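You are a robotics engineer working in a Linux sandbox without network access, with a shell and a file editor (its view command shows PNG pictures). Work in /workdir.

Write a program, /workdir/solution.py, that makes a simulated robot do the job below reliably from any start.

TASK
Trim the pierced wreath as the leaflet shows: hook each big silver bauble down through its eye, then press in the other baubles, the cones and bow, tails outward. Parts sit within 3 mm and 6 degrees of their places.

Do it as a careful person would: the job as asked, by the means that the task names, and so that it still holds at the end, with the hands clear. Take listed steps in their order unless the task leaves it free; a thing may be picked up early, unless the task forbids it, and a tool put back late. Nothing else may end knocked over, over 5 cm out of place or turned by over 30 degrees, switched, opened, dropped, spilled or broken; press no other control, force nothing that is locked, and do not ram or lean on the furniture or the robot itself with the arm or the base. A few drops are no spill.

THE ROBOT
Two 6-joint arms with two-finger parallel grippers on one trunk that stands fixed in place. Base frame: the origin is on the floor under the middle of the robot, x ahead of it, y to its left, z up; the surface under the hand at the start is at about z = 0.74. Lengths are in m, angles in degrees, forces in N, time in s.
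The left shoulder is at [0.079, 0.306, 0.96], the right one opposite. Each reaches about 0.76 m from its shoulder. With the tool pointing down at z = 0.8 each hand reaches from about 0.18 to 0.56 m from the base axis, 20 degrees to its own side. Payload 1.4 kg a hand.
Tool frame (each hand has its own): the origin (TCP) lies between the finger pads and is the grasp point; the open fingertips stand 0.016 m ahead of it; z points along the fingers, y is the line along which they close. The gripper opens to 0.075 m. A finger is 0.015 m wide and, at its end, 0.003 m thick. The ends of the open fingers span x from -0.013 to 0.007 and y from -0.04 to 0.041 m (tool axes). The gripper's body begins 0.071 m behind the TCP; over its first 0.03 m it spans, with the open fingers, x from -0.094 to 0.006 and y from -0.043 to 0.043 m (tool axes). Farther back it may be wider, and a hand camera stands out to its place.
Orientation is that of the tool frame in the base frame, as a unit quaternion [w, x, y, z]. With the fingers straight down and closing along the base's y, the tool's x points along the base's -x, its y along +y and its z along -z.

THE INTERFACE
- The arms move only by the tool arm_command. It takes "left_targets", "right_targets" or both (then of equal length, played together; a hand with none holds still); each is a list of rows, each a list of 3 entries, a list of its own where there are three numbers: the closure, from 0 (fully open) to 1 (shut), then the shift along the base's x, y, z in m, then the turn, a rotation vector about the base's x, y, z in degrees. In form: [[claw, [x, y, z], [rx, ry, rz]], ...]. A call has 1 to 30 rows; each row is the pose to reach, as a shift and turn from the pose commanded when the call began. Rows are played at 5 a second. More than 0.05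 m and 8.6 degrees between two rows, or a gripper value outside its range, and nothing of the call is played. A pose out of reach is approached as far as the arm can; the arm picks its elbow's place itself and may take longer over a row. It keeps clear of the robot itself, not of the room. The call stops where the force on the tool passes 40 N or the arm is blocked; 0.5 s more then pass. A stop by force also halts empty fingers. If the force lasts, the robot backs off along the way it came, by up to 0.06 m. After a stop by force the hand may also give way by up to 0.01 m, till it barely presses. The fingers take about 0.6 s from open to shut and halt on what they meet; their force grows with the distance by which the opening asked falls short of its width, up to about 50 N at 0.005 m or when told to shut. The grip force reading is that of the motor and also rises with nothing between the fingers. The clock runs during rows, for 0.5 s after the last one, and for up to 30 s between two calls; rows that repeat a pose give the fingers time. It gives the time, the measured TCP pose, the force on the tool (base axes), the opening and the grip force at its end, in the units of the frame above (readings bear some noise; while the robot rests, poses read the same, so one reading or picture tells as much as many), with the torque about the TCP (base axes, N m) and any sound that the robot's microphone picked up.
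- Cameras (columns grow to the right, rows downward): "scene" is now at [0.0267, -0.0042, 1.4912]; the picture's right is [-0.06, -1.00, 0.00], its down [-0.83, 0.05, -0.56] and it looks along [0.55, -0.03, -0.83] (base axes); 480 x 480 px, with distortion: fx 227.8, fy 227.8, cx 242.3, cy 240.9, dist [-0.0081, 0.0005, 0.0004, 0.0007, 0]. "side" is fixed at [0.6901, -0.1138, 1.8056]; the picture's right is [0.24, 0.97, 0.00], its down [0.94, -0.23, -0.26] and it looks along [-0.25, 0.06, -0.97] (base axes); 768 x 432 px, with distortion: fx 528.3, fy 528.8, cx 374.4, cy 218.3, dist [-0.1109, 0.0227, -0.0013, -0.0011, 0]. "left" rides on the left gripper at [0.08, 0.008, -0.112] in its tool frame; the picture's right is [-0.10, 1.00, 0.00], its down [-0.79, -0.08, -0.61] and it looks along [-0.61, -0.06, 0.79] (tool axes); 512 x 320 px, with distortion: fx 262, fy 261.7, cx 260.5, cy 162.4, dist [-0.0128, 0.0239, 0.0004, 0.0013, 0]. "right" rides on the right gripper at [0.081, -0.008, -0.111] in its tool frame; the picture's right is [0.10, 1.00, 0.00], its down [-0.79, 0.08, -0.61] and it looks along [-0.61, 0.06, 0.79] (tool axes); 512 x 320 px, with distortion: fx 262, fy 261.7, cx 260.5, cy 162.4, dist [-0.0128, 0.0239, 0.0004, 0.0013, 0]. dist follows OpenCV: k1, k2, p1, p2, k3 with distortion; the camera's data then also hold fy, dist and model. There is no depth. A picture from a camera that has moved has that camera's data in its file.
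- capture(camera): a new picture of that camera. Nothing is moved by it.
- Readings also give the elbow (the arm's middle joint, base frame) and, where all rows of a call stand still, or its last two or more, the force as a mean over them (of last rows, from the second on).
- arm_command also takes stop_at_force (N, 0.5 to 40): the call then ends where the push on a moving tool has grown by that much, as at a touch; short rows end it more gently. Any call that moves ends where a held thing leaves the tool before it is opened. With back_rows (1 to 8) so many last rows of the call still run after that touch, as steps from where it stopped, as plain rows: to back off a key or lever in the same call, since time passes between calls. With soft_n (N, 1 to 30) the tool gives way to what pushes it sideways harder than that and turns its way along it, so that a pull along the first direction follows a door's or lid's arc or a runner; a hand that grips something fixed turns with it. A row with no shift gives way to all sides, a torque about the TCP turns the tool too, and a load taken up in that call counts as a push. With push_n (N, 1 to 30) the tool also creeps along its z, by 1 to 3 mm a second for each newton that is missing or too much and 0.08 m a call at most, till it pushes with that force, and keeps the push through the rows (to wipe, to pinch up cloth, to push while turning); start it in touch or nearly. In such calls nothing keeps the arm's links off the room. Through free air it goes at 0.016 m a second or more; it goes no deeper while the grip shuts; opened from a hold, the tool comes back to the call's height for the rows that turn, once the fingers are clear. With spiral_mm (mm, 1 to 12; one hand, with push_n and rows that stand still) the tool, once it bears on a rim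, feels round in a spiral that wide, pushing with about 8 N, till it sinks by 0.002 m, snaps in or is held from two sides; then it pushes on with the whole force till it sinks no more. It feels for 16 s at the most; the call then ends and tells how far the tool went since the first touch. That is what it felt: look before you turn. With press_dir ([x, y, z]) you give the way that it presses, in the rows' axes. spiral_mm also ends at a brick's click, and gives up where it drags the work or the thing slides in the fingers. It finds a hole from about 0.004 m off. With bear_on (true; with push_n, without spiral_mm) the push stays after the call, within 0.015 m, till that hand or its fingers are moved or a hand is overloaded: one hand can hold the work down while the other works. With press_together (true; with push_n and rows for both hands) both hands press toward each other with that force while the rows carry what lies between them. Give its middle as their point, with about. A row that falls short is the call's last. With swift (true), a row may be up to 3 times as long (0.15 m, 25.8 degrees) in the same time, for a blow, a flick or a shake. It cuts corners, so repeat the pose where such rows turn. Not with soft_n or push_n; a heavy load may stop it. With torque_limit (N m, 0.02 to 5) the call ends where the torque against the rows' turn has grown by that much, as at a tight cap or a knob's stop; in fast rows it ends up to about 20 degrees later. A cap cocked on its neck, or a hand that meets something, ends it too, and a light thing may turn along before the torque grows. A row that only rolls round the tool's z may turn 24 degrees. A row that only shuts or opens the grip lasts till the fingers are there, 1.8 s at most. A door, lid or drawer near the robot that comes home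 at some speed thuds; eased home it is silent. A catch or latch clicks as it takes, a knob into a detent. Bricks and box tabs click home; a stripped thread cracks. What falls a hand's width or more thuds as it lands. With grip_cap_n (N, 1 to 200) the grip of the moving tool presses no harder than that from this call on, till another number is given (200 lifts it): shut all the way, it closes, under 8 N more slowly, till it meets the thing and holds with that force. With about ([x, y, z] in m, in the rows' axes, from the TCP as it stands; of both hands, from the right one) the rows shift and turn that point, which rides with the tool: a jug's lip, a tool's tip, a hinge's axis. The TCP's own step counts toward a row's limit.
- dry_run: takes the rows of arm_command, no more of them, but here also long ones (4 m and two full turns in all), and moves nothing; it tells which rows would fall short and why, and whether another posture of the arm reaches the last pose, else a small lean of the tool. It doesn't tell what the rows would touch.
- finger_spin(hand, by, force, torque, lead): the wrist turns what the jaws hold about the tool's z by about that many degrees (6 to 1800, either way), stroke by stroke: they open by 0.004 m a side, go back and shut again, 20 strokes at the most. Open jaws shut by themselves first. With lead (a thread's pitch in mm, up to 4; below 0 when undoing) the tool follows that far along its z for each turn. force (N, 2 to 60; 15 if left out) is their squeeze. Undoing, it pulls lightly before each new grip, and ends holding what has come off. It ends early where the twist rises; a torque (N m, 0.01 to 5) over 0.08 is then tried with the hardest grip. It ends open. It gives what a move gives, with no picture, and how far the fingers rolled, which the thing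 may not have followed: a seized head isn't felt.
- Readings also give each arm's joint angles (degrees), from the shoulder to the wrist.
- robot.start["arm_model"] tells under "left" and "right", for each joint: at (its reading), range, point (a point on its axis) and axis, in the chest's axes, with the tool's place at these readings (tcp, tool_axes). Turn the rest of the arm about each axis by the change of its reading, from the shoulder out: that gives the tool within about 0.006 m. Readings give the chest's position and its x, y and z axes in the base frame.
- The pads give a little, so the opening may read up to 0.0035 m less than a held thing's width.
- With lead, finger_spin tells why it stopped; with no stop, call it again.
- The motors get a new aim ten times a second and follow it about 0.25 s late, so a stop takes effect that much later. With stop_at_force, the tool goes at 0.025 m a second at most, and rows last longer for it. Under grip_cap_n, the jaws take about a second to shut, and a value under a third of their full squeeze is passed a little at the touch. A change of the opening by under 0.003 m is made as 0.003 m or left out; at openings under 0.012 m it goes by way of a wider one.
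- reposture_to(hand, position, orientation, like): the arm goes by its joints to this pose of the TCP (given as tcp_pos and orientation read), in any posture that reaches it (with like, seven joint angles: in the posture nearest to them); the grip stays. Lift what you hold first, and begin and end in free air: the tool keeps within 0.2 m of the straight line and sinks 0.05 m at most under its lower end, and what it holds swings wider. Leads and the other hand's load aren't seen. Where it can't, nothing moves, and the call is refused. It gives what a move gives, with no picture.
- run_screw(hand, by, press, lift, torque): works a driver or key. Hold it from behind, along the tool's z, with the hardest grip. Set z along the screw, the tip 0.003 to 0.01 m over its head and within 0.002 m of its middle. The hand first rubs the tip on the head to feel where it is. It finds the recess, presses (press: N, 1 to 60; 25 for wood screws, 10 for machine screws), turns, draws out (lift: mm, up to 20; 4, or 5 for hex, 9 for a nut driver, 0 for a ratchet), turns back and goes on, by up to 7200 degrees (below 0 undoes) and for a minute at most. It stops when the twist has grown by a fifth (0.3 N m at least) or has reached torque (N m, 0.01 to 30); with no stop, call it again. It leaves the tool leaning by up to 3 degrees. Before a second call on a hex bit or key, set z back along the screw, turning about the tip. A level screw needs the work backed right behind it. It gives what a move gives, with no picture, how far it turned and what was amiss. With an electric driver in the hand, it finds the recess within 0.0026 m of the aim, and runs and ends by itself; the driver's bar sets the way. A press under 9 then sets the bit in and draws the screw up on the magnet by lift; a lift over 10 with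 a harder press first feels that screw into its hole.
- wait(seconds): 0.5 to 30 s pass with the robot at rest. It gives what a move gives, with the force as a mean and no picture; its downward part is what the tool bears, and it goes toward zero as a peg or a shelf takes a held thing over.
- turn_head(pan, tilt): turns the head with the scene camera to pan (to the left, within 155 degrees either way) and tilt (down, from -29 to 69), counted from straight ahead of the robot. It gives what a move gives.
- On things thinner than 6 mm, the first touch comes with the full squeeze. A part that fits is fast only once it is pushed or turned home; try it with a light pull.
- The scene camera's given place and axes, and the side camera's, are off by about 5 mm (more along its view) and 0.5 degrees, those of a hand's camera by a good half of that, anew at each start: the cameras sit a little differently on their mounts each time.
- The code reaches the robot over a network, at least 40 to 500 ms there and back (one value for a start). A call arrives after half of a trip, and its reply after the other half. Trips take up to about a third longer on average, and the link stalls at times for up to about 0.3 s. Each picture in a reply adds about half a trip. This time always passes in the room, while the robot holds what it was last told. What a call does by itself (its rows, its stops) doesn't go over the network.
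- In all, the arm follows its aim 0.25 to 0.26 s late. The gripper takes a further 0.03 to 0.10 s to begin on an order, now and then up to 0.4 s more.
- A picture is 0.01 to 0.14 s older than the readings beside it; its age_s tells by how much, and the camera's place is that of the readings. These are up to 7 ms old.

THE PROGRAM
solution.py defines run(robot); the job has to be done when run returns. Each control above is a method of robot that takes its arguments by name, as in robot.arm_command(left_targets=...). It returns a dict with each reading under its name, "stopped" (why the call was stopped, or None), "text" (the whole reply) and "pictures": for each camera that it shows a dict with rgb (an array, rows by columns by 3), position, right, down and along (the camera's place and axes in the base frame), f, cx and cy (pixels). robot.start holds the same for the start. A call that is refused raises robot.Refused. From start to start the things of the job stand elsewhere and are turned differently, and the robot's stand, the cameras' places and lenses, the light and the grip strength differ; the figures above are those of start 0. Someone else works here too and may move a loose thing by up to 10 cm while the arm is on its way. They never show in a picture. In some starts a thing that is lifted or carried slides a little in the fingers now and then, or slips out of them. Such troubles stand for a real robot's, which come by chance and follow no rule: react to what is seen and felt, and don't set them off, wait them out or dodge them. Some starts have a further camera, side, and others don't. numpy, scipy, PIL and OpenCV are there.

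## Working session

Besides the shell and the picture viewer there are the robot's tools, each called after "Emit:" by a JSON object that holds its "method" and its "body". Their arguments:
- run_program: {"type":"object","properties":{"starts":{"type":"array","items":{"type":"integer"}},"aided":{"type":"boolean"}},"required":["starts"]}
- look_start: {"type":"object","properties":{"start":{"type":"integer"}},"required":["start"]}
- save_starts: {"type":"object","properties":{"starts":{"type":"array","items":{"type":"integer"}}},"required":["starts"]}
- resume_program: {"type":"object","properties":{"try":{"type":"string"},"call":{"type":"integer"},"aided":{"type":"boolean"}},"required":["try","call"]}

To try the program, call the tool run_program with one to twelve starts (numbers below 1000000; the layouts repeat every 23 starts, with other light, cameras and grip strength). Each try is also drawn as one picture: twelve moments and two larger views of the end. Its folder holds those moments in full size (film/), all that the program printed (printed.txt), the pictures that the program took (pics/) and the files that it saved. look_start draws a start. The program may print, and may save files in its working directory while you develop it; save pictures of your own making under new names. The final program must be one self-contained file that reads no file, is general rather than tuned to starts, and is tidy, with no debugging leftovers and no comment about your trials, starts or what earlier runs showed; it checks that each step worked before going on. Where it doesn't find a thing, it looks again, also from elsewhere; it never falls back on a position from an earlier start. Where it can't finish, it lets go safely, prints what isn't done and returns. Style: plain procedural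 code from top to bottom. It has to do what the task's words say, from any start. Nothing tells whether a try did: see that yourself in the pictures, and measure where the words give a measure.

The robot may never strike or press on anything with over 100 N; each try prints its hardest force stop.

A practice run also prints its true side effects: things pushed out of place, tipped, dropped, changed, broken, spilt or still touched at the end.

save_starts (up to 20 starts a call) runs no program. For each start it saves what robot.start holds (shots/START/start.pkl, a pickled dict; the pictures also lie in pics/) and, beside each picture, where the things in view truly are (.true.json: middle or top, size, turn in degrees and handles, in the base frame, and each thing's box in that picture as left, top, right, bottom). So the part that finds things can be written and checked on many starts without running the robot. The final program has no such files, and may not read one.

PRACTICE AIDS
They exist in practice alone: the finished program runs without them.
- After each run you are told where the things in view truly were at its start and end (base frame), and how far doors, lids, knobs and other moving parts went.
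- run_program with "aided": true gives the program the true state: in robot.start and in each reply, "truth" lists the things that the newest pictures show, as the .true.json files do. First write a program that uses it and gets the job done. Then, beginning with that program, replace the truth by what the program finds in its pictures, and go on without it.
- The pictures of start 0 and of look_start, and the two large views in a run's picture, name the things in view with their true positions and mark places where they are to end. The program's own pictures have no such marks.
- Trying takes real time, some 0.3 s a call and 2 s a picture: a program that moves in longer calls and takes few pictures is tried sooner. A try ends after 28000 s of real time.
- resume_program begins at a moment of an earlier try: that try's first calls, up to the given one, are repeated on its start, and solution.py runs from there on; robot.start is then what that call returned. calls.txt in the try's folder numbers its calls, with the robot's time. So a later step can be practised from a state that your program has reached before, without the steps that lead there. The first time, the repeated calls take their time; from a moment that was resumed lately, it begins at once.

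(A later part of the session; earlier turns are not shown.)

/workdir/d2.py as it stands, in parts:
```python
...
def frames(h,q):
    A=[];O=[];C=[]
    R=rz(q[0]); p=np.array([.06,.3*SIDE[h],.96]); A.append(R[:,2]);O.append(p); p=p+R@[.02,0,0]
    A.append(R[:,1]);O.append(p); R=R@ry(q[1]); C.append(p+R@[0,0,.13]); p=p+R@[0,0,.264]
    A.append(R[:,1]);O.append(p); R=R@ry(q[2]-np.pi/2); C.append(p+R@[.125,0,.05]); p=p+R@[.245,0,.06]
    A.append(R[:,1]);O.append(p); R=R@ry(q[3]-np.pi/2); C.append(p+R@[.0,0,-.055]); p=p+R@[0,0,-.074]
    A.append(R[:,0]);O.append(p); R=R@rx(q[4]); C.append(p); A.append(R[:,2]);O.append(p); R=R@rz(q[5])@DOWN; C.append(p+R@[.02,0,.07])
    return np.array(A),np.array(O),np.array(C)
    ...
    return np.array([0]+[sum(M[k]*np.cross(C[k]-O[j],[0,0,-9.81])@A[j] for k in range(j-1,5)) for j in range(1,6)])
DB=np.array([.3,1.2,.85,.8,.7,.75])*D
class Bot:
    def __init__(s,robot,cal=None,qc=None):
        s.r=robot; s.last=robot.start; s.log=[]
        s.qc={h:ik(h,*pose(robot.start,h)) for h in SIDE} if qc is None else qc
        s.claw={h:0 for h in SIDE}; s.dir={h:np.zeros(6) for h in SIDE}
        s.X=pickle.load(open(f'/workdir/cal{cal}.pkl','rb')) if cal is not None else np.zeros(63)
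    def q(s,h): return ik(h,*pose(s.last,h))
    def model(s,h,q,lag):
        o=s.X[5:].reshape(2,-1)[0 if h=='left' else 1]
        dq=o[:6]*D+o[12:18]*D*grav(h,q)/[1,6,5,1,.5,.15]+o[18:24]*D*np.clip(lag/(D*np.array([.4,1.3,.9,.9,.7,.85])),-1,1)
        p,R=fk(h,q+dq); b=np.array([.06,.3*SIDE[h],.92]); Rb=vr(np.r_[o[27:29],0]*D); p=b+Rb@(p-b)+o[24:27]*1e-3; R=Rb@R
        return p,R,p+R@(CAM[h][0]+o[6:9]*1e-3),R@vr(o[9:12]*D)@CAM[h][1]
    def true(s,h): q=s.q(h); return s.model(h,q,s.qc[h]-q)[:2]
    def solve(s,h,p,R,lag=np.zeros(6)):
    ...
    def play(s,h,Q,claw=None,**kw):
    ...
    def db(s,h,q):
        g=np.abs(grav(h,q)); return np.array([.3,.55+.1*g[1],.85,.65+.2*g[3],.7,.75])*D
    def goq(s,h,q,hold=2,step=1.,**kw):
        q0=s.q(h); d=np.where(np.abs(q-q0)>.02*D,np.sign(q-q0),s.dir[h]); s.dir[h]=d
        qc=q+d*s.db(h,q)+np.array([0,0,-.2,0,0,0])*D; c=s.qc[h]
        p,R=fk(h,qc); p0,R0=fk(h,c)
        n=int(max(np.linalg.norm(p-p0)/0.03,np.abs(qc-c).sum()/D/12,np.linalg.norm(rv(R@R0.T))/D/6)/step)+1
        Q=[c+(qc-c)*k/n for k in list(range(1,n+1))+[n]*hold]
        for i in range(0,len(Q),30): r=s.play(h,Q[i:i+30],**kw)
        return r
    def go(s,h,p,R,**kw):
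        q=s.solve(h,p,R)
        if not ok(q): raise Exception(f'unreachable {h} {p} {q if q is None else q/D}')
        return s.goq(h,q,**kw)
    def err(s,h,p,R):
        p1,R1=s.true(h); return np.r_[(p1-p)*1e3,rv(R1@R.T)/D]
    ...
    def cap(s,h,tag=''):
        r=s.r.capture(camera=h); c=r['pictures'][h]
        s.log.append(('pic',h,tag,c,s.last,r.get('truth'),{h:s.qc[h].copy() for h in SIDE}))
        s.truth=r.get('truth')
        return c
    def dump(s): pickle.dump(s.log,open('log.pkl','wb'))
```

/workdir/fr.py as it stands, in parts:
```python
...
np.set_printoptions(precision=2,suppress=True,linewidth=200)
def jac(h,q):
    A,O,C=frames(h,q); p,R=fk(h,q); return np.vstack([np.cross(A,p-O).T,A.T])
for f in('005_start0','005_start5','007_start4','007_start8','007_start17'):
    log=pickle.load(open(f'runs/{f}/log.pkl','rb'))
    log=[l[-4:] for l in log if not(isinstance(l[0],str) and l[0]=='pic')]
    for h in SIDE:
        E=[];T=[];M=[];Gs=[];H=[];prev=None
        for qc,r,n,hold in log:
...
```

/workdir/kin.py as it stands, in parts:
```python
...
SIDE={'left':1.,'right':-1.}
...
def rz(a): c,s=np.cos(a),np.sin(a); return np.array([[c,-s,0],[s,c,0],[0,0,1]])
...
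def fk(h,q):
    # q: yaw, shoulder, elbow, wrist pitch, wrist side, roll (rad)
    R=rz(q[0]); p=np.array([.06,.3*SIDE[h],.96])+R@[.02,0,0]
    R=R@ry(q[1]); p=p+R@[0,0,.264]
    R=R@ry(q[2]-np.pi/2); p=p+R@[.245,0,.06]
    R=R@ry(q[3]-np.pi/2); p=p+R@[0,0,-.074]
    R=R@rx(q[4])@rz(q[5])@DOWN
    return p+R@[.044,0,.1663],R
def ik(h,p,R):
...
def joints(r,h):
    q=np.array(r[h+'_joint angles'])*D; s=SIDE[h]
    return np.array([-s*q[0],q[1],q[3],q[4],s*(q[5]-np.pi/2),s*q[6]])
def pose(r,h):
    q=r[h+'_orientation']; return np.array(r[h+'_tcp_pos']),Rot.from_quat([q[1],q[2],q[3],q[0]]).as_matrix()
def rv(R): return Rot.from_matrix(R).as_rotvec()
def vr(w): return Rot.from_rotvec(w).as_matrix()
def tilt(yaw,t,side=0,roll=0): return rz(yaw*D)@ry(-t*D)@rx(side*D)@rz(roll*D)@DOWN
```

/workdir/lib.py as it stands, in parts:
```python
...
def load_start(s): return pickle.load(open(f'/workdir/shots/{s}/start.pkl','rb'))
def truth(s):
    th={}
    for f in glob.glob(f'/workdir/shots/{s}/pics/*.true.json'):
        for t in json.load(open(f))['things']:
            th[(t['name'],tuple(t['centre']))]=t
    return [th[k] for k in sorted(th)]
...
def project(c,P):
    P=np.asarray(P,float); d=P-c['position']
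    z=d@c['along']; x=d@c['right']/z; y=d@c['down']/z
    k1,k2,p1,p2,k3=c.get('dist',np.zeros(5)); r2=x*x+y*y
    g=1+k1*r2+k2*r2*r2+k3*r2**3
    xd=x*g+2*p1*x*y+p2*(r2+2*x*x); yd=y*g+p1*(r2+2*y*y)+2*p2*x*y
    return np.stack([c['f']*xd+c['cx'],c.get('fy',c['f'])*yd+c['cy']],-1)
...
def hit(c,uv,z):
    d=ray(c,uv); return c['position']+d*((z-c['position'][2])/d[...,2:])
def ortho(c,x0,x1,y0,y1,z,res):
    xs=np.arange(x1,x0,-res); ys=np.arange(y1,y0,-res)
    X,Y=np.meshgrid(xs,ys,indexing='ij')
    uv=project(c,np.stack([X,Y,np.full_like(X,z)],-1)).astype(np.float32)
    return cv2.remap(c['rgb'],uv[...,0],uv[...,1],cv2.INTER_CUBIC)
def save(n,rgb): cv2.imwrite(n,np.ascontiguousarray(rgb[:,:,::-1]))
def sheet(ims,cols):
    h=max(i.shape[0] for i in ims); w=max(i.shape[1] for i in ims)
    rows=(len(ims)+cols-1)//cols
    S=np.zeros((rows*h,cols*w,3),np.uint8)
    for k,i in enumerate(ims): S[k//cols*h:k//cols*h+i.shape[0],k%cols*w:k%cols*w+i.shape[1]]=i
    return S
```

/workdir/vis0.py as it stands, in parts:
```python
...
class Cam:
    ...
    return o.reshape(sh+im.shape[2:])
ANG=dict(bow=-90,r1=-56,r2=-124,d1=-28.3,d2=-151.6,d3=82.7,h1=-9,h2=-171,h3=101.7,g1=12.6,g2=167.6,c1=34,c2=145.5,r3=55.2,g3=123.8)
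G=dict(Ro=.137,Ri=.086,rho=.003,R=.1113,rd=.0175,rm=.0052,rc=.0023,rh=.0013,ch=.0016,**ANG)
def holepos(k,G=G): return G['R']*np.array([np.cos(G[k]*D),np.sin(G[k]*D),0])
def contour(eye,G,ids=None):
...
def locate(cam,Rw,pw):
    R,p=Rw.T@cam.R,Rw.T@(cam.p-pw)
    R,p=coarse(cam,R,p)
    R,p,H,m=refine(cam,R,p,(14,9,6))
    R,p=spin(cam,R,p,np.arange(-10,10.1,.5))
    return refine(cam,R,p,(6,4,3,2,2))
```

```bash
cd /workdir; python3 - <<'EOF'
s=open('d2.py').read()
s=s.replace("""    def q(s,h): return ik(h,*pose(s.last,h))""","""    def q(s,h): return readq(s.last,h)""")
s=s.replace("DB=np.array(","""def jac(h,q):
    A,O,C=frames(h,q); p,R=fk(h,q); return np.vstack([np.cross(A,p-O).T,A.T])
def readq(r,h):
    q=joints(r,h); p,R=pose(r,h); p0,R0=fk(h,q); w=np.r_[[1/1e-4]*3,[1/(.05*D)]*3]
    A=np.vstack([jac(h,q)*w[:,None],np.eye(6)/(.04*D)])
    return q+np.linalg.lstsq(A,np.r_[np.r_[p-p0,rv(R@R0.T)]*w,np.zeros(6)],rcond=None)[0]
DB=np.array(""")
s=s.replace("{h:ik(h,*pose(robot.start,h)) for h in SIDE}","{h:readq(robot.start,h) for h in SIDE}")
open('d2.py','w').write(s)
from d2 import *
log=pickle.load(open('runs/010_start17/log.pkl','rb'))
q0=readq(log[0][2],'right')
for l in log[:18]:
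    r=l[2]; q=readq(r,'right'); print((q-q0)/D,(joints(r,'right')-q)/D,(l[1]['right']-q)/D,(pose(r,'right')[0]-fk('right',q)[0])*1e3)
EOF
```

```text
[0. 0. 0. 0. 0. 0.] [ 0.04 -0.02 -0.05 -0.03  0.04 -0.05] [ 0.01  1.09  0.67 -0.93  0.55  0.81] [-0.   -0.08 -0.01]
[ 0.01 -0.02  0.05 -0.07  0.01  0.06] [ 0.03 -0.   -0.    0.03  0.04 -0.  ] [ 0.01  1.1   0.62 -0.87  0.54  0.75] [ 0.   -0.02 -0.05]
[ 0.    0.01  0.06 -0.05  0.01  0.06] [ 0.04 -0.03 -0.01  0.01  0.03 -0.  ] [ 0.01  1.08  0.61 -0.89  0.53  0.75] [ 0.03 -0.01 -0.04]
[ 0.01  0.01  0.07 -0.05  0.01  0.06] [ 0.03 -0.03 -0.02  0.01  0.03 -0.  ] [ 0.    1.07  0.6  -0.89  0.53  0.75] [ 0.01 -0.01 -0.05]
[ 0.02  0.02  0.08 -0.05  0.01  0.05] [ 0.02 -0.04 -0.03  0.01  0.03  0.  ] [-0.    1.07  0.59 -0.88  0.53  0.75] [-0.   -0.01 -0.06]
[ 0.04  0.05  0.07 -0.04  0.02  0.04] [ 0.    0.03 -0.02  0.    0.03  0.01] [ 0.13  1.04  0.6  -0.9   0.53  0.76] [-0.07 -0.02 -0.  ]
[ 0.05  0.05  0.06 -0.01  0.07  0.03] [-0.02  0.02 -0.02 -0.02 -0.02  0.03] [ 0.26  1.03  0.61 -0.92  0.48  0.78] [-0.06 -0.    0.03]
[ 0.26  0.12  0.07 -0.04 -0.05 -0.  ] [-0.02 -0.04 -0.03  0.01 -0.01  0.05] [ 0.2   0.97  0.6  -0.89  0.59  0.81] [-0.04  0.06 -0.06]
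[ 0.34  0.1   0.12 -0.08 -0.06  0.03] [ 0.   -0.02  0.02  0.04  0.01  0.02] [ 0.28  0.99  0.55 -0.85  0.61  0.77] [ 0.02  0.04 -0.06]
[ 0.45  0.11  0.13 -0.05  0.03  0.41] [-0.01 -0.04  0.02  0.01  0.01  0.04] [ 0.31  0.97  0.54 -0.89  0.51  0.4 ] [ 0.03  0.09 -0.02]
[ 0.71  0.12  0.12 -0.06  0.03  0.37] [ 0.03 -0.04  0.03  0.03  0.01 -0.02] [ 0.21  0.97  0.55 -0.87  0.51  0.43] [ 0.09  0.01 -0.05]
[ 0.66  0.15  0.11 -0.05  0.06  0.44] [-0.03  0.03  0.03  0.02 -0.02  0.01] [ 0.1   0.94  0.56 -0.88  0.48  0.36] [-0.    0.03  0.02]
[ 0.62  0.12  0.15 -0.16  0.04  0.34] [ 0.02 -0.05 -0.    0.03  0.    0.01] [-0.01  0.96  0.52 -0.77  0.51  0.46] [ 0.04  0.02 -0.07]
[ 0.5   0.17  0.26 -0.36  0.04  0.45] [ 0.03  0.01 -0.01  0.02 -0.    0.01] [-0.04  0.91  0.41 -0.57  0.5   0.36] [-0.01 -0.04 -0.04]
[ 0.4   0.13  0.34 -0.43  0.05  0.49] [ 0.04  0.05  0.   -0.   -0.   -0.03] [-0.09  0.96  0.33 -0.5   0.5   0.32] [-0.   -0.09  0.04]
[ 0.32  0.15  0.35 -0.41  0.13  0.47] [ 0.02  0.03 -0.01 -0.02  0.01 -0.02] [-0.16  0.93  0.32 -0.52  0.41  0.33] [-0.01 -0.05  0.04]
[ 0.25  0.14  0.38 -0.43  0.14  0.44] [-0.01  0.04 -0.03 -0.    0.    0.02] [-0.23  0.94  0.29 -0.5   0.41  0.37] [-0.09 -0.03  0.  ]
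[ 0.25  0.29  0.37 -0.42  0.15  0.48] [-0.01 -0.01 -0.02 -0.01 -0.01 -0.02] [-0.23  1.19  0.3  -0.51  0.4   0.33] [-0.   -0.02 -0.01]
```

```bash
cd /workdir; cat > solution.py <<'EOF'
import sys; sys.path.insert(0,'/workdir')
from d2 import *
def fine2(b,h,p,R,n,gain):
    out=[]
    for it in range(n+1):
        q0=b.q(h); E=b.err(h,p,R); out.append(np.linalg.norm(E[:3]))
        if it==n: break
        J=jac(h,q0); w=np.r_[[1/.3]*3,[1/.5]*3]; A=J*np.r_[[1e3*D]*3,[1]*3][:,None]*w[:,None]
        best=None
        import itertools
        for S in itertools.product((0,1),repeat=6):
            S=np.array(S,bool)
            if not S.any(): continue
            e=np.zeros(6); e[S]=np.linalg.solve(A[:,S].T@A[:,S]+np.eye(S.sum())*2,-A[:,S].T@(E*w))
            rev=S&(np.sign(e)!=b.dir[h])
            c=np.sum((A@e+E*w)**2)+2*e@e+np.sum((A**2).sum(0)*(S*.06**2+rev*.12**2))
            if best is None or c<best[0]: best=(c,e*D,S,rev)
        _,e,S,rev=best
        qc=b.qc[h].copy(); db=b.db(h,q0)
        for j in range(6):
            if rev[j]: b.dir[h][j]=np.sign(e[j]); qc[j]=q0[j]+e[j]+.8*db[j]*b.dir[h][j]+(-.2*D if j==2 else 0)
            elif S[j]: qc[j]+=e[j]*gain
        b.play(h,[qc]*3)
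    return np.array(out),E[3:]
def run(robot):
    b=Bot(robot,17); rs=np.random.RandomState(0)
    for k in range(12):
        p=np.array([.38,-.1,.86])+rs.uniform(-1,1,3)*[.08,.08,.02]; R=tilt(30,rs.uniform(-10,45),rs.uniform(-20,20),rs.uniform(-60,60))
        b.go('right',p,R); a=fine2(b,'right',p,R,6,1.)
        p=p-[0,0,.006]; b.go('right',p,R); print(*a,b.err('right',p,R))
    b.dump()
EOF
```

```text
(no output)
```

Emit:
{"method": "run_program", "body": {"starts": [17]}}

```text
start 17: the program ran to its end; ended at 133 s after 96 calls; force stops 0; side effects: none; picture: runs/011_start17/film.png
truly, at the start (base frame, m): pierced wreath middle [0.411, 0.006, 0.756], turned -88.0 degrees; big eyed bauble middle [0.296, 0.31, 0.786], turned -149.0 degrees; big eyed bauble middle [0.371, 0.31, 0.786], turned -149.0 degrees; big eyed bauble middle [0.446, 0.31, 0.786], turned -149.0 degrees; beaded wreath hook middle [0.555, 0.201, 0.744], turned -94.0 degrees; capless red bauble middle [0.283, -0.253, 0.782], turned -88.0 degrees; capless gold bauble middle [0.343, -0.435, 0.758], turned 100.0 degrees; beaded wreath hook middle [0.328, 0.389, 0.744], turned -12.0 degrees; capless red bauble middle [0.501, -0.376, 0.759], turned 146.0 degrees; capless gold bauble middle [0.348, -0.323, 0.782], turned -88.0 degrees; beaded wreath hook middle [0.228, 0.335, 0.744], turned -56.0 degrees; capless red bauble middle [0.393, -0.18, 0.758], turned 88.0 degrees; capless gold bauble middle [0.397, -0.401, 0.758], turned 136.0 degrees; stemmed pine cone middle [0.227, -0.258, 0.753], turned 8.0 degrees; stemmed pine cone middle [0.466, -0.318, 0.778], turned -88.0 degrees; velvet bow middle [0.655, -0.294, 0.754], turned 148.0 degrees
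truly, at the end (base frame, m): pierced wreath middle [0.391, 0.029, 0.756], turned -88.0 degrees; big eyed bauble middle [0.296, 0.31, 0.786], turned -149.0 degrees; big eyed bauble middle [0.371, 0.31, 0.786], turned -149.0 degrees; big eyed bauble middle [0.446, 0.31, 0.786], turned -149.0 degrees; beaded wreath hook middle [0.555, 0.201, 0.744], turned -94.0 degrees; capless red bauble middle [0.283, -0.253, 0.782], turned -88.0 degrees; capless gold bauble middle [0.343, -0.435, 0.758], turned 100.0 degrees; beaded wreath hook middle [0.328, 0.389, 0.744], turned -12.0 degrees; capless red bauble middle [0.501, -0.376, 0.759], turned 146.0 degrees; capless gold bauble middle [0.348, -0.323, 0.782], turned -88.0 degrees; beaded wreath hook middle [0.228, 0.335, 0.744], turned -56.0 degrees; capless red bauble middle [0.393, -0.18, 0.758], turned 88.0 degrees; capless gold bauble middle [0.397, -0.401, 0.758], turned 136.0 degrees; stemmed pine cone middle [0.227, -0.258, 0.753], turned 8.0 degrees; stemmed pine cone middle [0.466, -0.318, 0.778], turned -88.0 degrees; velvet bow middle [0.655, -0.294, 0.754], turned 148.0 degrees
[3.68 1.41 1.84 0.88 0.93 1.04 0.68] [-0.44 -0.91  0.45] [-1.54 -1.31 -2.92 -0.4   0.6   0.29]
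[1.46 0.96 0.85 0.98 0.72 0.72 0.54] [0.11 0.42 0.17] [-0.18 -0.23 -1.23 -0.44  0.49 -0.28]
[1.01 0.57 0.65 0.35 0.67 1.03 1.15] [-0.46  0.29 -0.43] [ 0.65 -1.12 -0.63 -0.24  0.24 -0.36]
[2.64 2.46 1.62 1.26 1.39 1.06 1.81] [ 0.97 -0.11  0.2 ] [-0.96 -0.68 -1.89 -0.12  0.29 -0.3 ]
[1.76 0.98 1.21 1.2  1.16 0.53 0.09] [ 0.26 -0.42 -0.35] [-1.78  0.02 -2.16 -0.2   0.39  0.03]
[1.88 1.24 0.67 0.61 1.41 0.63 0.56] [-0.61 -0.09 -0.19] [-1.56 -0.31 -2.   -0.39  0.29  0.21]
[0.68 0.35 0.8  0.86 0.44 0.45 0.23] [-0.07 -0.01 -0.33] [-2.32 -0.29 -2.55 -0.02  0.32  0.08]
[1.74 1.32 0.58 1.42 1.05 0.98 0.79] [ 0.32 -0.02  0.18] [-0.83 -1.59 -1.07 -0.27  0.56 -0.5 ]
[1.18 0.59 0.26 0.31 0.61 0.86 0.9 ] [-0.09  0.04  0.12] [-0.55 -0.34 -0.41 -0.05  0.17  0.17]
[1.7  1.6  1.07 0.95 1.35 1.79 1.08] [-0.8   0.39 -0.08] [-1.12  0.62  0.55 -0.12  0.21  0.25]
[0.84 1.02 0.56 0.51 0.24 0.18 0.3 ] [-0.55  0.19 -0.02] [-1.35  0.01 -0.56 -0.16  0.34 -0.17]
[1.22 0.71 1.41 0.36 1.11 1.45 1.24] [-0.14  0.33  0.02] [-0.04 -0.33 -0.69  0.11  0.23 -0.06]
```

```bash
cd /workdir; python3 - <<'EOF'
s=open('vis0.py').read()
a=s.index('ANG=dict'); b=s.index('def holepos')
s=s[:a]+"""ANG=dict(bow=-90,r1=-56,r2=-124,d1=-28.48,d2=-151.51,d3=82.46,h1=-9.3,h2=-170.84,h3=101.79,g1=12.43,g2=167.5,c1=33.58,c2=145.46,r3=54.95,g3=123.54)
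G=dict(Ro=.1369,Ri=.0869,rho=.0026,R=.112,rd=.0178,rm=.0056,rc=.0022,rh=.0015,ch=.0017,**ANG)
"""+s[b:]
open('vis0.py','w').write(s)
EOF
cat >> d2.py <<'EOF'
import itertools, vis0
def fine2(b,h,p,R,n=6,tol=.6):
    for it in range(n+1):
        q0=b.q(h); E=b.err(h,p,R)
        if it==n or np.linalg.norm(E[:3]*[1,1,.5])<tol: return E
        J=jac(h,q0); w=np.r_[[1/.3]*3,[1/.5]*3]; A=J*np.r_[[1e3*D]*3,[1]*3][:,None]*w[:,None]
        best=None
        for S in itertools.product((0,1),repeat=6):
            S=np.array(S,bool)
            if not S.any(): continue
            e=np.zeros(6); e[S]=np.linalg.solve(A[:,S].T@A[:,S]+np.eye(S.sum())*2,-A[:,S].T@(E*w))
            rev=S&(np.sign(e)!=b.dir[h])
            c=np.sum((A@e+E*w)**2)+2*e@e+np.sum((A**2).sum(0)*(S*.06**2+rev*.12**2))
            if best is None or c<best[0]: best=(c,e*D,S,rev)
        _,e,S,rev=best
        qc=b.qc[h].copy(); db=b.db(h,q0); c0=qc.copy()
        for j in range(6):
            if rev[j]: b.dir[h][j]=np.sign(e[j]); qc[j]=q0[j]+e[j]+.8*db[j]*b.dir[h][j]+(-.2*D if j==2 else 0)
            elif S[j]: qc[j]+=e[j]
        b.play(h,[c0+(qc-c0)*k for k in(.5,.8,1,1)])
def camera(b,h,tag=''):
    c=b.cap(h,tag); q=b.q(h); _,_,pc,Rc=b.model(h,q,b.qc[h]-q); return vis0.Cam(c,Rc,pc)
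def findwreath(b,h,Rw,pw):
    cam=camera(b,h,'wreath'); R,p,H,m=vis0.locate(cam,Rw,pw)
    Rn=cam.R@R.T; pn=cam.p-Rn@p
    print('wreath',pn*1e3,rv(Rn)/D,len(m[0]),np.median(np.abs(m[5])))
    return Rn,pn
def line(b,h,p,R,n,hold=1,**kw):
    q0=b.q(h); p0,R0=b.true(h); Q=[]; prev=q0
    for k in range(1,n+1):
        q=b.solve(h,p0+(p-p0)*k/n,vr(rv(R@R0.T)*k/n)@R0)
        d=np.where(np.abs(q-prev)>.02*D,np.sign(q-prev),b.dir[h]); b.dir[h]=d; prev=q
        Q.append(q+d*b.db(h,q)*.85+np.array([0,0,-.2,0,0,0])*D)
    return b.play(h,Q+[Q[-1]]*hold,**kw)
def grip(b,h,c,**kw):
    r=b.play(h,[b.qc[h]]*3,claw=c,**kw); print('gap',r[h+'_finger_gap'],'F',r[h+'_grasp_force']); return r
def tr(b,name,P):
    T=[t for t in b.truth if name in t['name']]
    if not T: return None
    t=min(T,key=lambda t:np.linalg.norm(np.array(t['centre'])-P)); return {k:t[k] for k in('centre','yaw','tilt')}
def show(b,h,t=''):
    r=b.last; print(t,'p',b.true(h)[0]*1e3,'F',r[h+'_wrist_force'],'lag',(b.qc[h]-b.q(h))/D,'gap',r[h+'_finger_gap'])
EOF
cat > solution.py <<'EOF'
import sys; sys.path.insert(0,'/workdir')
from d2 import *
def run(robot):
    b=Bot(robot,17); h='right'; Z=np.array([0,0,1.])
    Rw,pw=rz(-88*D),np.array([.411,.006,.772])
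    for P,key,name,cl in(([.283,-.253,.788],'r1','red',.2),([.466,-.318,.790],'c1','cone',.4)):
        P=np.array(P); R=tilt(0,0)
        b.go(h,P+Z*.09,R,claw=cl); line(b,h,P+Z*.02,R,4); line(b,h,P,R,3); fine2(b,h,P,R); show(b,h,'at')
        grip(b,h,1,grip_cap_n=25); show(b,h,'gripped'); off=b.true(h)[0]-P
        for k in(.004,.008,.012,.02): line(b,h,P+Z*k,R,2); show(b,h,'up')
        line(b,h,P+Z*.1,R,4); b.cap(h); print(tr(b,name,P+Z*.1))
        R=tilt(40,0); b.go(h,pw+Rw@vis0.holepos(key)+Z*.13,R); Rw,pw=findwreath(b,h,Rw,pw)
        H=pw+Rw@vis0.holepos(key); L={'red':.032,'cone':.042}[name]
        line(b,h,H+Z*(L+.015),R,5); Rw,pw=findwreath(b,h,Rw,pw); H=pw+Rw@vis0.holepos(key); print('hole',H*1e3)
        line(b,h,H+Z*(L+.003),R,3); print(fine2(b,h,H+Z*(L+.003),R))
        for k in range(14):
            qc=b.qc[h]+np.linalg.solve(jac(h,b.q(h)),np.r_[-Z*.003,0,0,0])
            if k==0: line(b,h,H+Z*L,R,2)
            else: b.play(h,[qc]*2)
            show(b,h,k)
            if b.last[h+'_wrist_force'][2]>30: break
        print(b.last['text'])
        b.cap(h); print(tr(b,name,H))
        b.goq(h,b.q(h)+np.linalg.solve(jac(h,b.q(h)),np.r_[Z*.0005,0,0,0])); grip(b,h,cl); line(b,h,H+Z*.13,R,5); b.cap(h); print(tr(b,name,H))
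    b.dump()
EOF
```

```text
(no output)
```

Emit:
{"method": "run_program", "body": {"starts": [17], "aided": true}}

```text
start 17: the program crashed; ended at 71 s after 57 calls; force stops 0; side effects: wr cone1 is still touched; picture: runs/012_start17/film.png
truly, at the start (base frame, m): pierced wreath middle [0.411, 0.006, 0.756], turned -88.0 degrees; big eyed bauble middle [0.296, 0.31, 0.786], turned -149.0 degrees; big eyed bauble middle [0.371, 0.31, 0.786], turned -149.0 degrees; big eyed bauble middle [0.446, 0.31, 0.786], turned -149.0 degrees; beaded wreath hook middle [0.555, 0.201, 0.744], turned -94.0 degrees; capless red bauble middle [0.283, -0.253, 0.782], turned -88.0 degrees; capless gold bauble middle [0.343, -0.435, 0.758], turned 100.0 degrees; beaded wreath hook middle [0.328, 0.389, 0.744], turned -12.0 degrees; capless red bauble middle [0.501, -0.376, 0.759], turned 146.0 degrees; capless gold bauble middle [0.348, -0.323, 0.782], turned -88.0 degrees; beaded wreath hook middle [0.228, 0.335, 0.744], turned -56.0 degrees; capless red bauble middle [0.393, -0.18, 0.758], turned 88.0 degrees; capless gold bauble middle [0.397, -0.401, 0.758], turned 136.0 degrees; stemmed pine cone middle [0.227, -0.258, 0.753], turned 8.0 degrees; stemmed pine cone middle [0.466, -0.318, 0.778], turned -88.0 degrees; velvet bow middle [0.655, -0.294, 0.754], turned 148.0 degrees
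truly, at the end (base frame, m): pierced wreath middle [0.411, 0.006, 0.756], turned -88.0 degrees; big eyed bauble middle [0.296, 0.31, 0.786], turned -149.0 degrees; big eyed bauble middle [0.371, 0.31, 0.786], turned -149.0 degrees; big eyed bauble middle [0.446, 0.31, 0.786], turned -149.0 degrees; beaded wreath hook middle [0.555, 0.201, 0.744], turned -94.0 degrees; capless red bauble middle [0.32, -0.06, 0.784], turned -48.0 degrees; capless gold bauble middle [0.343, -0.435, 0.758], turned 100.0 degrees; beaded wreath hook middle [0.328, 0.389, 0.744], turned -12.0 degrees; capless red bauble middle [0.501, -0.376, 0.759], turned 146.0 degrees; capless gold bauble middle [0.348, -0.323, 0.782], turned -88.0 degrees; beaded wreath hook middle [0.228, 0.335, 0.744], turned -56.0 degrees; capless red bauble middle [0.393, -0.18, 0.758], turned 88.0 degrees; capless gold bauble middle [0.397, -0.401, 0.758], turned 136.0 degrees; stemmed pine cone middle [0.227, -0.258, 0.753], turned 8.0 degrees; stemmed pine cone middle [0.467, -0.318, 0.875], turned -88.0 degrees; velvet bow middle [0.655, -0.294, 0.754], turned 148.0 degrees
.63  0.46  0.38] gap 0.04
13 p [320.67 -58.89 786.36] F [-0.8, 0.5, 14.1] lag [-0.09  3.97  1.44 -3.88  0.44  0.39] gap 0.04
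clock: 43.8
left_tcp_pos: [0.306, 0.3801, 0.963]
left_orientation: [-0.01, -0.004, 1.0, 0.001]
left_wrist_force: [-0.3, -0.9, 0.6]
left_ft_torque: [0.01, 0.0, 0.03]
left_finger_gap: 0.075
left_grasp_force: 0.0
left_joint angles: [-15.3, 7.4, 0.0, 100.7, 72.9, 90.4, -14.9]
left_elbow: [0.1121, 0.3139, 1.2218]
right_tcp_pos: [0.3172, -0.0475, 0.785]
right_orientation: [0.036, -0.349, 0.936, 0.008]
right_wrist_force: [-0.8, 0.5, 14.1]
right_ft_torque: [-0.31, 0.04, -0.06]
right_finger_gap: 0.04
right_grasp_force: 25.6
right_joint angles: [44.5, 37.1, 0.0, 101.2, 37.6, 90.9, 3.5]
right_elbow: [0.1878, -0.1752, 1.1709]
right joints allow a turn about the tool's z of: [120.0, -120.0]
chest position: [-0.0001, 0.0001, 0.9599]
chest axes: [[1.0, 0.0, 0.0002], [0.0, 1.0, -0.0001], [-0.0002, 0.0001, 1.0]]
head pan, tilt: [-4.3, 66.0]
heard: snap
{'centre': [0.321, -0.061, 0.784], 'yaw': -48.0, 'tilt': 4}
gap 0.06 F 0.0
{'centre': [0.32, -0.06, 0.784], 'yaw': -48.0, 'tilt': 0}
at p [ 465.62 -316.97  790.49] F [8.7, -0.3, -2.2] lag [ 0.22 -1.44  0.23 -0.39 -0.87 -0.56] gap 0.045
gap 0.026 F 21.1
gripped p [ 465.25 -317.36  790.44] F [3.7, -0.5, -0.6] lag [ 0.2  -1.42  0.17 -0.4  -0.55 -0.29] gap 0.026
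up p [ 465.59 -317.48  793.03] F [-8.3, 1.1, 1.2] lag [-0.21  1.44 -1.38  1.01  0.67  0.85] gap 0.026
up p [ 465.58 -317.53  794.45] F [0.3, 0.2, -3.4] lag [-0.22 -1.65 -1.15  1.02  0.67  0.65] gap 0.026
up p [ 465.9  -318.05  798.62] F [1.9, 1.3, -3.6] lag [-0.16 -1.84 -0.78  0.7   0.59  0.61] gap 0.026
up p [ 465.26 -316.89  805.78] F [-0.7, 0.3, -2.8] lag [ 0.06 -1.7  -1.23  1.06  0.6  -0.47] gap 0.026
{'centre': [0.467, -0.318, 0.875], 'yaw': -88.0, 'tilt': 0}
Traceback (most recent call last):
  File "solution.py", line 12, in run
    R=tilt(40,0); b.go(h,pw+Rw@vis0.holepos(key)+Z*.13,R); Rw,pw=findwreath(b,h,Rw,pw)
                  ~~~~^^^^^^^^^^^^^^^^^^^^^^^^^^^^^^^^^^^
  File "/workdir/d2.py", line 69, in go
    if not ok(q): raise Exception(f'unreachable {h} {p} {q if q is None else q/D}')
                  ^^^^^^^^^^^^^^^^^^^^^^^^^^^^^^^^^^^^^^^^^^^^^^^^^^^^^^^^^^^^^^^^^
Exception: unreachable right [ 0.48 -0.08  0.9 ] None
```

```bash
cd /workdir; cut -c1-170 runs/012_start17/printed.txt
```

```text
at p [ 282.73 -252.99  787.46] F [2.4, -0.1, -2.5] lag [ 0.07 -1.09  0.39 -0.58 -0.55  0.44] gap 0.06
gap 0.04 F 26.0
gripped p [ 283.12 -254.23  787.56] F [2.7, 0.7, -0.2] lag [ 0.27 -0.99  0.3  -0.47 -0.53  0.4 ] gap 0.04
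up p [ 282.83 -253.19  791.22] F [-1.0, -0.8, -4.2] lag [ 0.14 -1.14 -0.82  0.54  0.66 -0.59] gap 0.04
up p [ 283.13 -253.62  795.33] F [0.5, -0.1, -3.0] lag [-0.07 -1.17 -0.75  0.49  0.59  0.49] gap 0.04
up p [ 285.78 -252.04  799.53] F [1.5, -0.2, -3.4] lag [ 0.12 -1.26 -0.46  0.71  0.53 -0.47] gap 0.04
up p [ 283.89 -253.93  807.09] F [-0.4, 0.7, -3.9] lag [-0.07 -1.29 -0.64  0.54 -0.42  0.5 ] gap 0.04
{'centre': [0.285, -0.254, 0.883], 'yaw': -88.0, 'tilt': 4}
wreath [410.74   6.59 772.15] [  0.04   0.03 -88.07] 390 0.16238446209251595
wreath [410.55   7.24 772.35] [  0.07  -0.16 -87.97] 228 0.2006464892151537
hole [319.97 -58.64 772.19]
[ 0.2   0.23 -0.45  0.02 -0.19 -0.32]
0 p [320.1  -58.82 805.57] F [-0.5, 0.3, 2.6] lag [-0.12  1.5   0.35 -0.5   0.56  0.69] gap 0.04
1 p [320.02 -58.87 802.64] F [-0.2, 0.8, 2.7] lag [-0.11  1.55  0.29 -0.47  0.5   0.68] gap 0.04
2 p [319.9  -59.17 798.84] F [-0.2, 0.0, 3.3] lag [-0.1   1.48  0.19 -0.33  0.51  0.68] gap 0.04
3 p [320.11 -59.19 797.67] F [-0.7, -0.1, 4.1] lag [-0.09  1.65  0.38 -0.69  0.47  0.45] gap 0.04
4 p [320.83 -59.22 796.75] F [-0.4, -0.6, 3.8] lag [-0.05  1.91  0.51 -0.94  0.47  0.38] gap 0.04
5 p [321.28 -59.37 790.01] F [0.3, 0.4, 4.5] lag [-0.02  1.46  0.29 -0.26  0.48  0.36] gap 0.04
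6 p [320.83 -59.11 789.82] F [-0.9, -0.4, 5.1] lag [-0.07  1.78  0.49 -0.81  0.47  0.34] gap 0.04
7 p [321.27 -59.51 789.54] F [-0.6, 0.4, 6.5] lag [-0.01  2.11  0.64 -1.28  0.48  0.36] gap 0.04
8 p [321.25 -59.53 789.18] F [-0.5, -0.1, 8.4] lag [-0.01  2.43  0.8  -1.77  0.48  0.36] gap 0.04
9 p [321.07 -59.23 788.42] F [-0.1, 0.2, 9.0] lag [-0.04  2.7   0.94 -2.17  0.47  0.37] gap 0.04
10 p [321.06 -59.24 788.18] F [-1.3, -0.2, 9.8] lag [-0.04  3.02  1.12 -2.69  0.47  0.37] gap 0.04
11 p [321.06 -59.01 787.81] F [-0.8, -0.3, 12.0] lag [-0.05  3.33  1.31 -3.16  0.47  0.38] gap 0.04
12 p [320.97 -58.98 787.43] F [0.3, 0.9, 13.2] lag [-0.06  3.66  1.44 -3.63  0.46  0.38] gap 0.04
13 p [320.67 -58.89 786.36] F [-0.8, 0.5, 14.1] lag [-0.09  3.97  1.44 -3.88  0.44  0.39] gap 0.04
clock: 43.8
left_tcp_pos: [0.306, 0.3801, 0.963]
left_orientation: [-0.01, -0.004, 1.0, 0.001]
left_wrist_force: [-0.3, -0.9, 0.6]
left_ft_torque: [0.01, 0.0, 0.03]
left_finger_gap: 0.075
left_grasp_force: 0.0
left_joint angles: [-15.3, 7.4, 0.0, 100.7, 72.9, 90.4, -14.9]
left_elbow: [0.1121, 0.3139, 1.2218]
right_tcp_pos: [0.3172, -0.0475, 0.785]
right_orientation: [0.036, -0.349, 0.936, 0.008]
right_wrist_force: [-0.8, 0.5, 14.1]
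right_ft_torque: [-0.31, 0.04, -0.06]
right_finger_gap: 0.04
right_grasp_force: 25.6
right_joint angles: [44.5, 37.1, 0.0, 101.2, 37.6, 90.9, 3.5]
right_elbow: [0.1878, -0.1752, 1.1709]
right joints allow a turn about the tool's z of: [120.0, -120.0]
chest position: [-0.0001, 0.0001, 0.9599]
chest axes: [[1.0, 0.0, 0.0002], [0.0, 1.0, -0.0001], [-0.0002, 0.0001, 1.0]]
head pan, tilt: [-4.3, 66.0]
heard: snap
{'centre': [0.321, -0.061, 0.784], 'yaw': -48.0, 'tilt': 4}
gap 0.06 F 0.0
{'centre': [0.32, -0.06, 0.784], 'yaw': -48.0, 'tilt': 0}
at p [ 465.62 -316.97  790.49] F [8.7, -0.3, -2.2] lag [ 0.22 -1.44  0.23 -0.39 -0.87 -0.56] gap 0.045
gap 0.026 F 21.1
gripped p [ 465.25 -317.36  790.44] F [3.7, -0.5, -0.6] lag [ 0.2  -1.42  0.17 -0.4  -0.55 -0.29] gap 0.026
up p [ 465.59 -317.48  793.03] F [-8.3, 1.1, 1.2] lag [-0.21  1.44 -1.38  1.01  0.67  0.85] gap 0.026
up p [ 465.58 -317.53  794.45] F [0.3, 0.2, -3.4] lag [-0.22 -1.65 -1.15  1.02  0.67  0.65] gap 0.026
up p [ 465.9  -318.05  798.62] F [1.9, 1.3, -3.6] lag [-0.16 -1.84 -0.78  0.7   0.59  0.61] gap 0.026
up p [ 465.26 -316.89  805.78] F [-0.7, 0.3, -2.8] lag [ 0.06 -1.7  -1.23  1.06  0.6  -0.47] gap 0.026
{'centre': [0.467, -0.318, 0.875], 'yaw': -88.0, 'tilt': 0}
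Traceback (most recent call last):
  File "solution.py", line 12, in run
    R=tilt(40,0); b.go(h,pw+Rw@vis0.holepos(key)+Z*.13,R); Rw,pw=findwreath(b,h,Rw,pw)
                  ~~~~^^^^^^^^^^^^^^^^^^^^^^^^^^^^^^^^^^^
  File "/workdir/d2.py", line 69, in go
    if not ok(q): raise Exception(f'unreachable {h} {p} {q if q is None else q/D}')
                  ^^^^^^^^^^^^^^^^^^^^^^^^^^^^^^^^^^^^^^^^^^^^^^^^^^^^^^^^^^^^^^^^^
Exception: unreachable right [ 0.48 -0.08  0.9 ] None
```

```bash
cd /workdir; python3 -c "
from lib import *
log=pickle.load(open('runs/012_start17/log.pkl','rb')) if 0 else None
log=pickle.load(open('runs/006_start22/log.pkl','rb'))
P=[l for l in log if l[0]=='pic']
T=truth(22)
for t in T: print(t['name'],t['centre'],t['yaw'],t['tilt'])
ims=[]
for l in P[30:]:
    c=l[3]
    t=min([t for t in T if l[2] in t['name']],key=lambda t:np.linalg.norm(project(c,t['centre'])-[256,90]))
    uv=project(c,t['centre'])
    a=cv2.getRectSubPix(c['rgb'],(150,150),tuple(uv))
    ims.append(cv2.resize((255*(a/255)**.7).astype(np.uint8),None,fx=1.7,fy=1.7,interpolation=cv2.INTER_CUBIC))
save('v/a.png',sheet(ims,6))
"
```

```text
beaded wreath hook [0.483, 0.435, 0.744] 175.0 90
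beaded wreath hook [0.486, 0.234, 0.744] 94.0 90
beaded wreath hook [0.616, 0.3, 0.744] 40.0 90
big eyed bauble [0.346, 0.36, 0.786] -149.0 114
big eyed bauble [0.421, 0.36, 0.786] -149.0 114
big eyed bauble [0.496, 0.36, 0.786] -149.0 114
capless gold bauble [0.358, -0.355, 0.758] 124.0 58
capless gold bauble [0.494, -0.388, 0.758] -155.0 58
capless gold bauble [0.675, -0.231, 0.758] -9.0 58
capless red bauble [0.283, -0.34, 0.758] -66.0 58
capless red bauble [0.392, -0.216, 0.782] -90.0 0
capless red bauble [0.454, -0.216, 0.782] -90.0 0
pierced wreath [0.456, 0.05, 0.756] 96.0 0
stemmed pine cone [0.325, -0.162, 0.753] 81.0 90
stemmed pine cone [0.431, -0.362, 0.753] -133.0 90
velvet bow [0.56, -0.252, 0.77] -90.0 0
```

View /workdir/v/a.png

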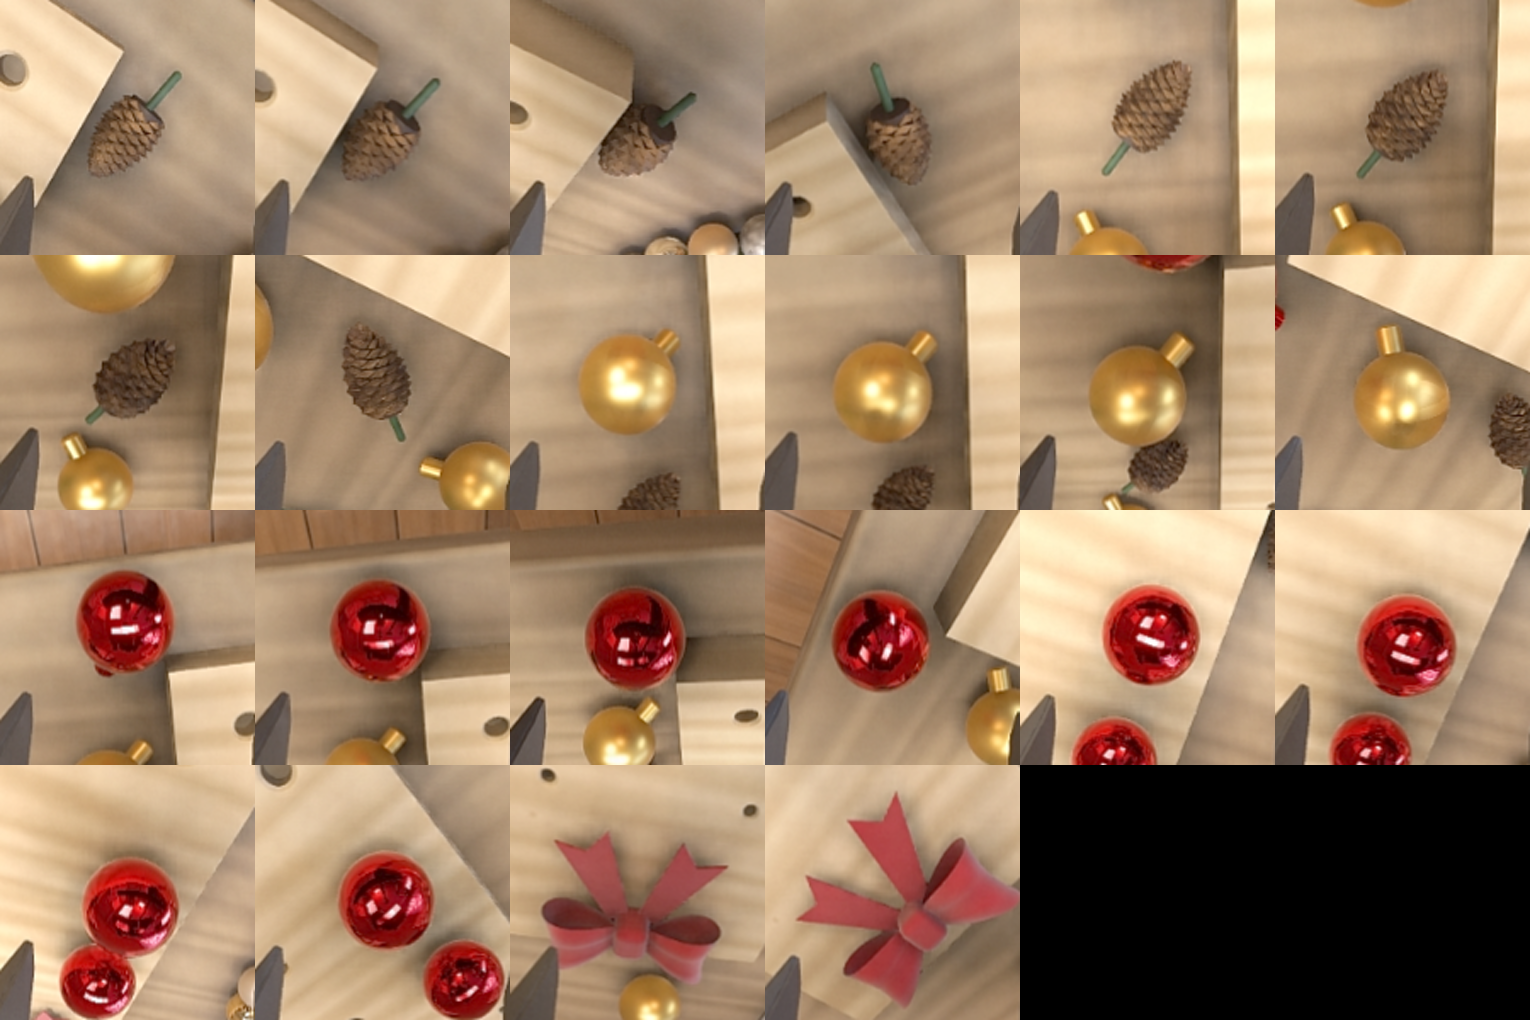

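```bash
cd /workdir; python3 -c "
from lib import *
ims=[]
for s in range(0,12):
    st=load_start(s); c=st['pictures']['scene']; T=truth(s); w=[t for t in T if 'pierced' in t['name']][0]['centre']
    im=ortho(c,w[0]-.3,w[0]+.42,w[1]-.7,w[1]+.6,.75,.0026)
    im=np.ascontiguousarray(im); cv2.putText(im,'%d %.2f %.2f'%(s,w[0],w[1]),(5,15),0,.5,(255,255,0)); ims.append(im)
save('v/a.png',sheet(ims,3))
"
```

```text
(no output)
```

View /workdir/v/a.png

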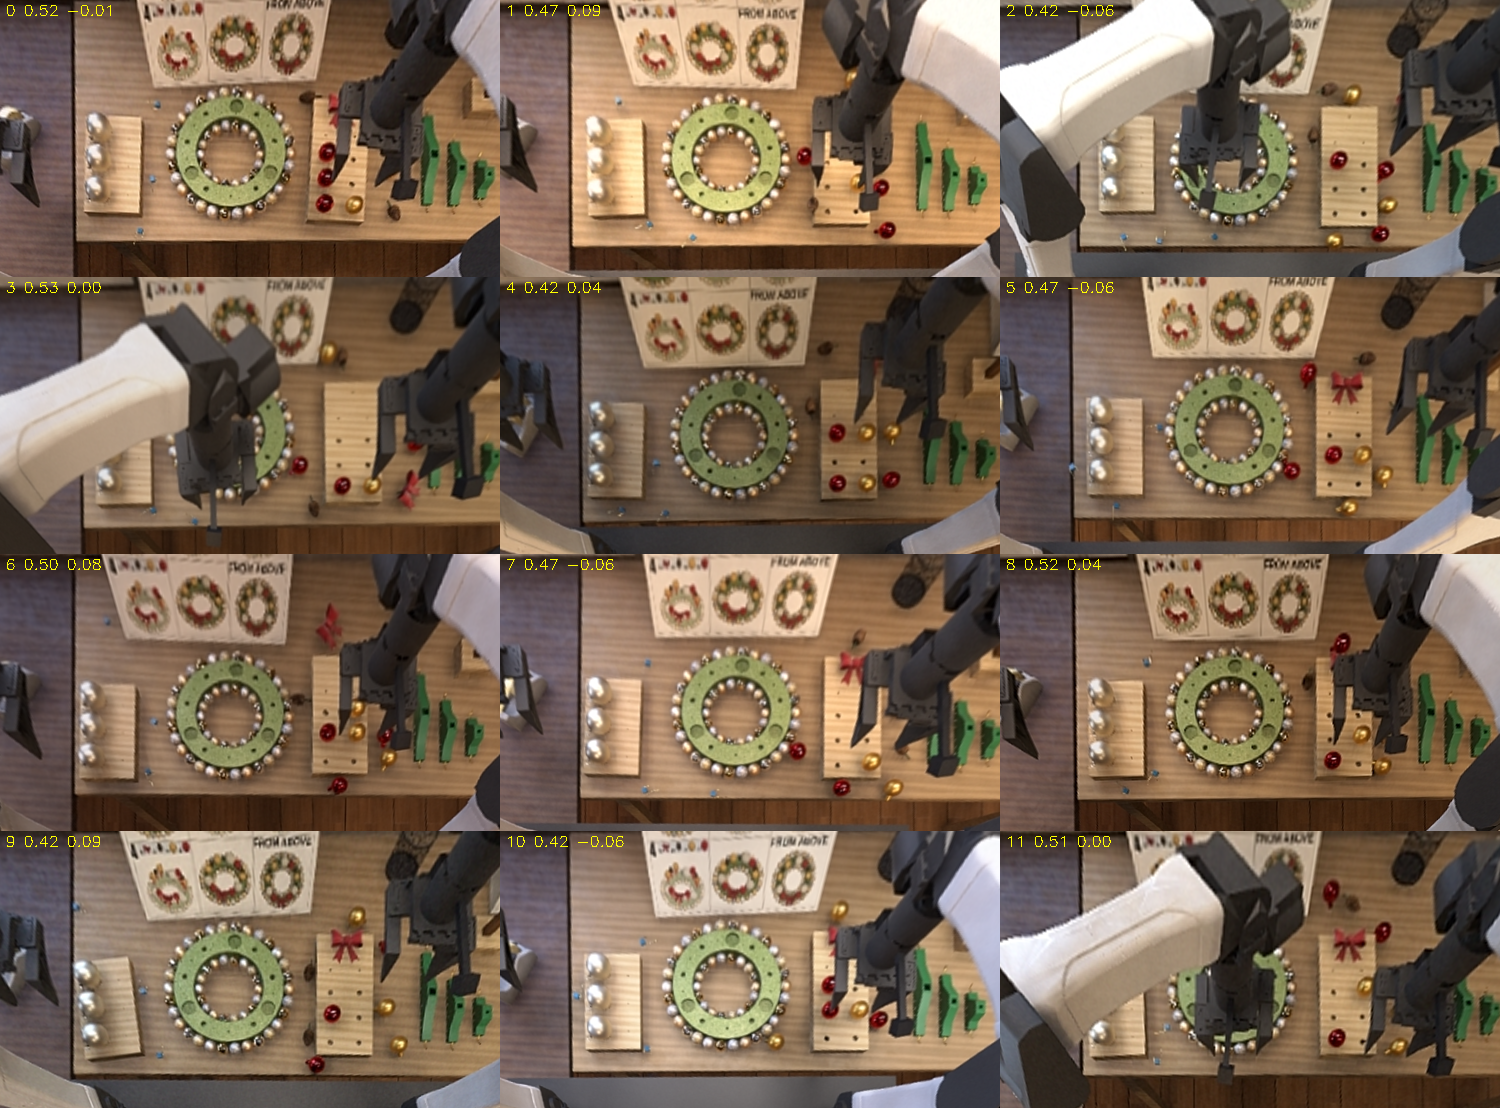

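```bash
cd /workdir; python3 -c "
from lib import *
st=load_start(0); c=st['pictures']['side']; s=st['pictures']['scene']
for z in(.85,.893):
    print(z,hit(c,np.array([[145,30],[158,130],[561,46],[550,0.]]),z).round(3))
print(hit(c,np.array([[160,142],[560,62.]]),.84).round(3))
print('leaflet bottom',hit(c,np.array([[320,392],[537,337.]]),.74).round(3))
print('left board',hit(c,np.array([[489,170],[523,277],[586,261],[556,150.]]),.765).round(3))
print('right board',hit(c,np.array([[228,212],[244,364],[318,356],[302,205.]]),.765).round(3))
a=cv2.resize(s['rgb'],None,fx=2,fy=2,interpolation=cv2.INTER_CUBIC)
b=cv2.resize(load_start(9)['pictures']['side']['rgb'],None,fx=.75,fy=.75)
b2=cv2.resize(load_start(20)['pictures']['side']['rgb'],None,fx=.75,fy=.75)
b3=cv2.resize(load_start(16)['pictures']['side']['rgb'],None,fx=.75,fy=.75)
S=np.zeros((972,960+576,3),np.uint8); S[:960,:960]=a; S[:324,960:]=b; S[324:648,960:]=b2; S[648:,960:]=b3
save('v/a.png',S)
"
```

```text
0.85 [[-0.077 -0.432  0.85 ]
 [ 0.165 -0.431  0.85 ]
 [ 0.173  0.417  0.85 ]
 [ 0.058  0.434  0.85 ]]
0.893 [[-0.043 -0.418  0.893]
 [ 0.188 -0.417  0.893]
 [ 0.196  0.393  0.893]
 [ 0.086  0.409  0.893]]
[[ 0.186 -0.433  0.84 ]
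 [ 0.204  0.407  0.84 ]]
leaflet bottom [[ 0.73  -0.232  0.74 ]
 [ 0.732  0.211  0.74 ]]
left board [[0.377 0.21  0.765]
 [0.611 0.212 0.765]
 [0.612 0.349 0.765]
 [0.368 0.366 0.765]]
right board [[ 0.338 -0.338  0.765]
 [ 0.645 -0.361  0.765]
 [ 0.662 -0.219  0.765]
 [ 0.359 -0.186  0.765]]
```

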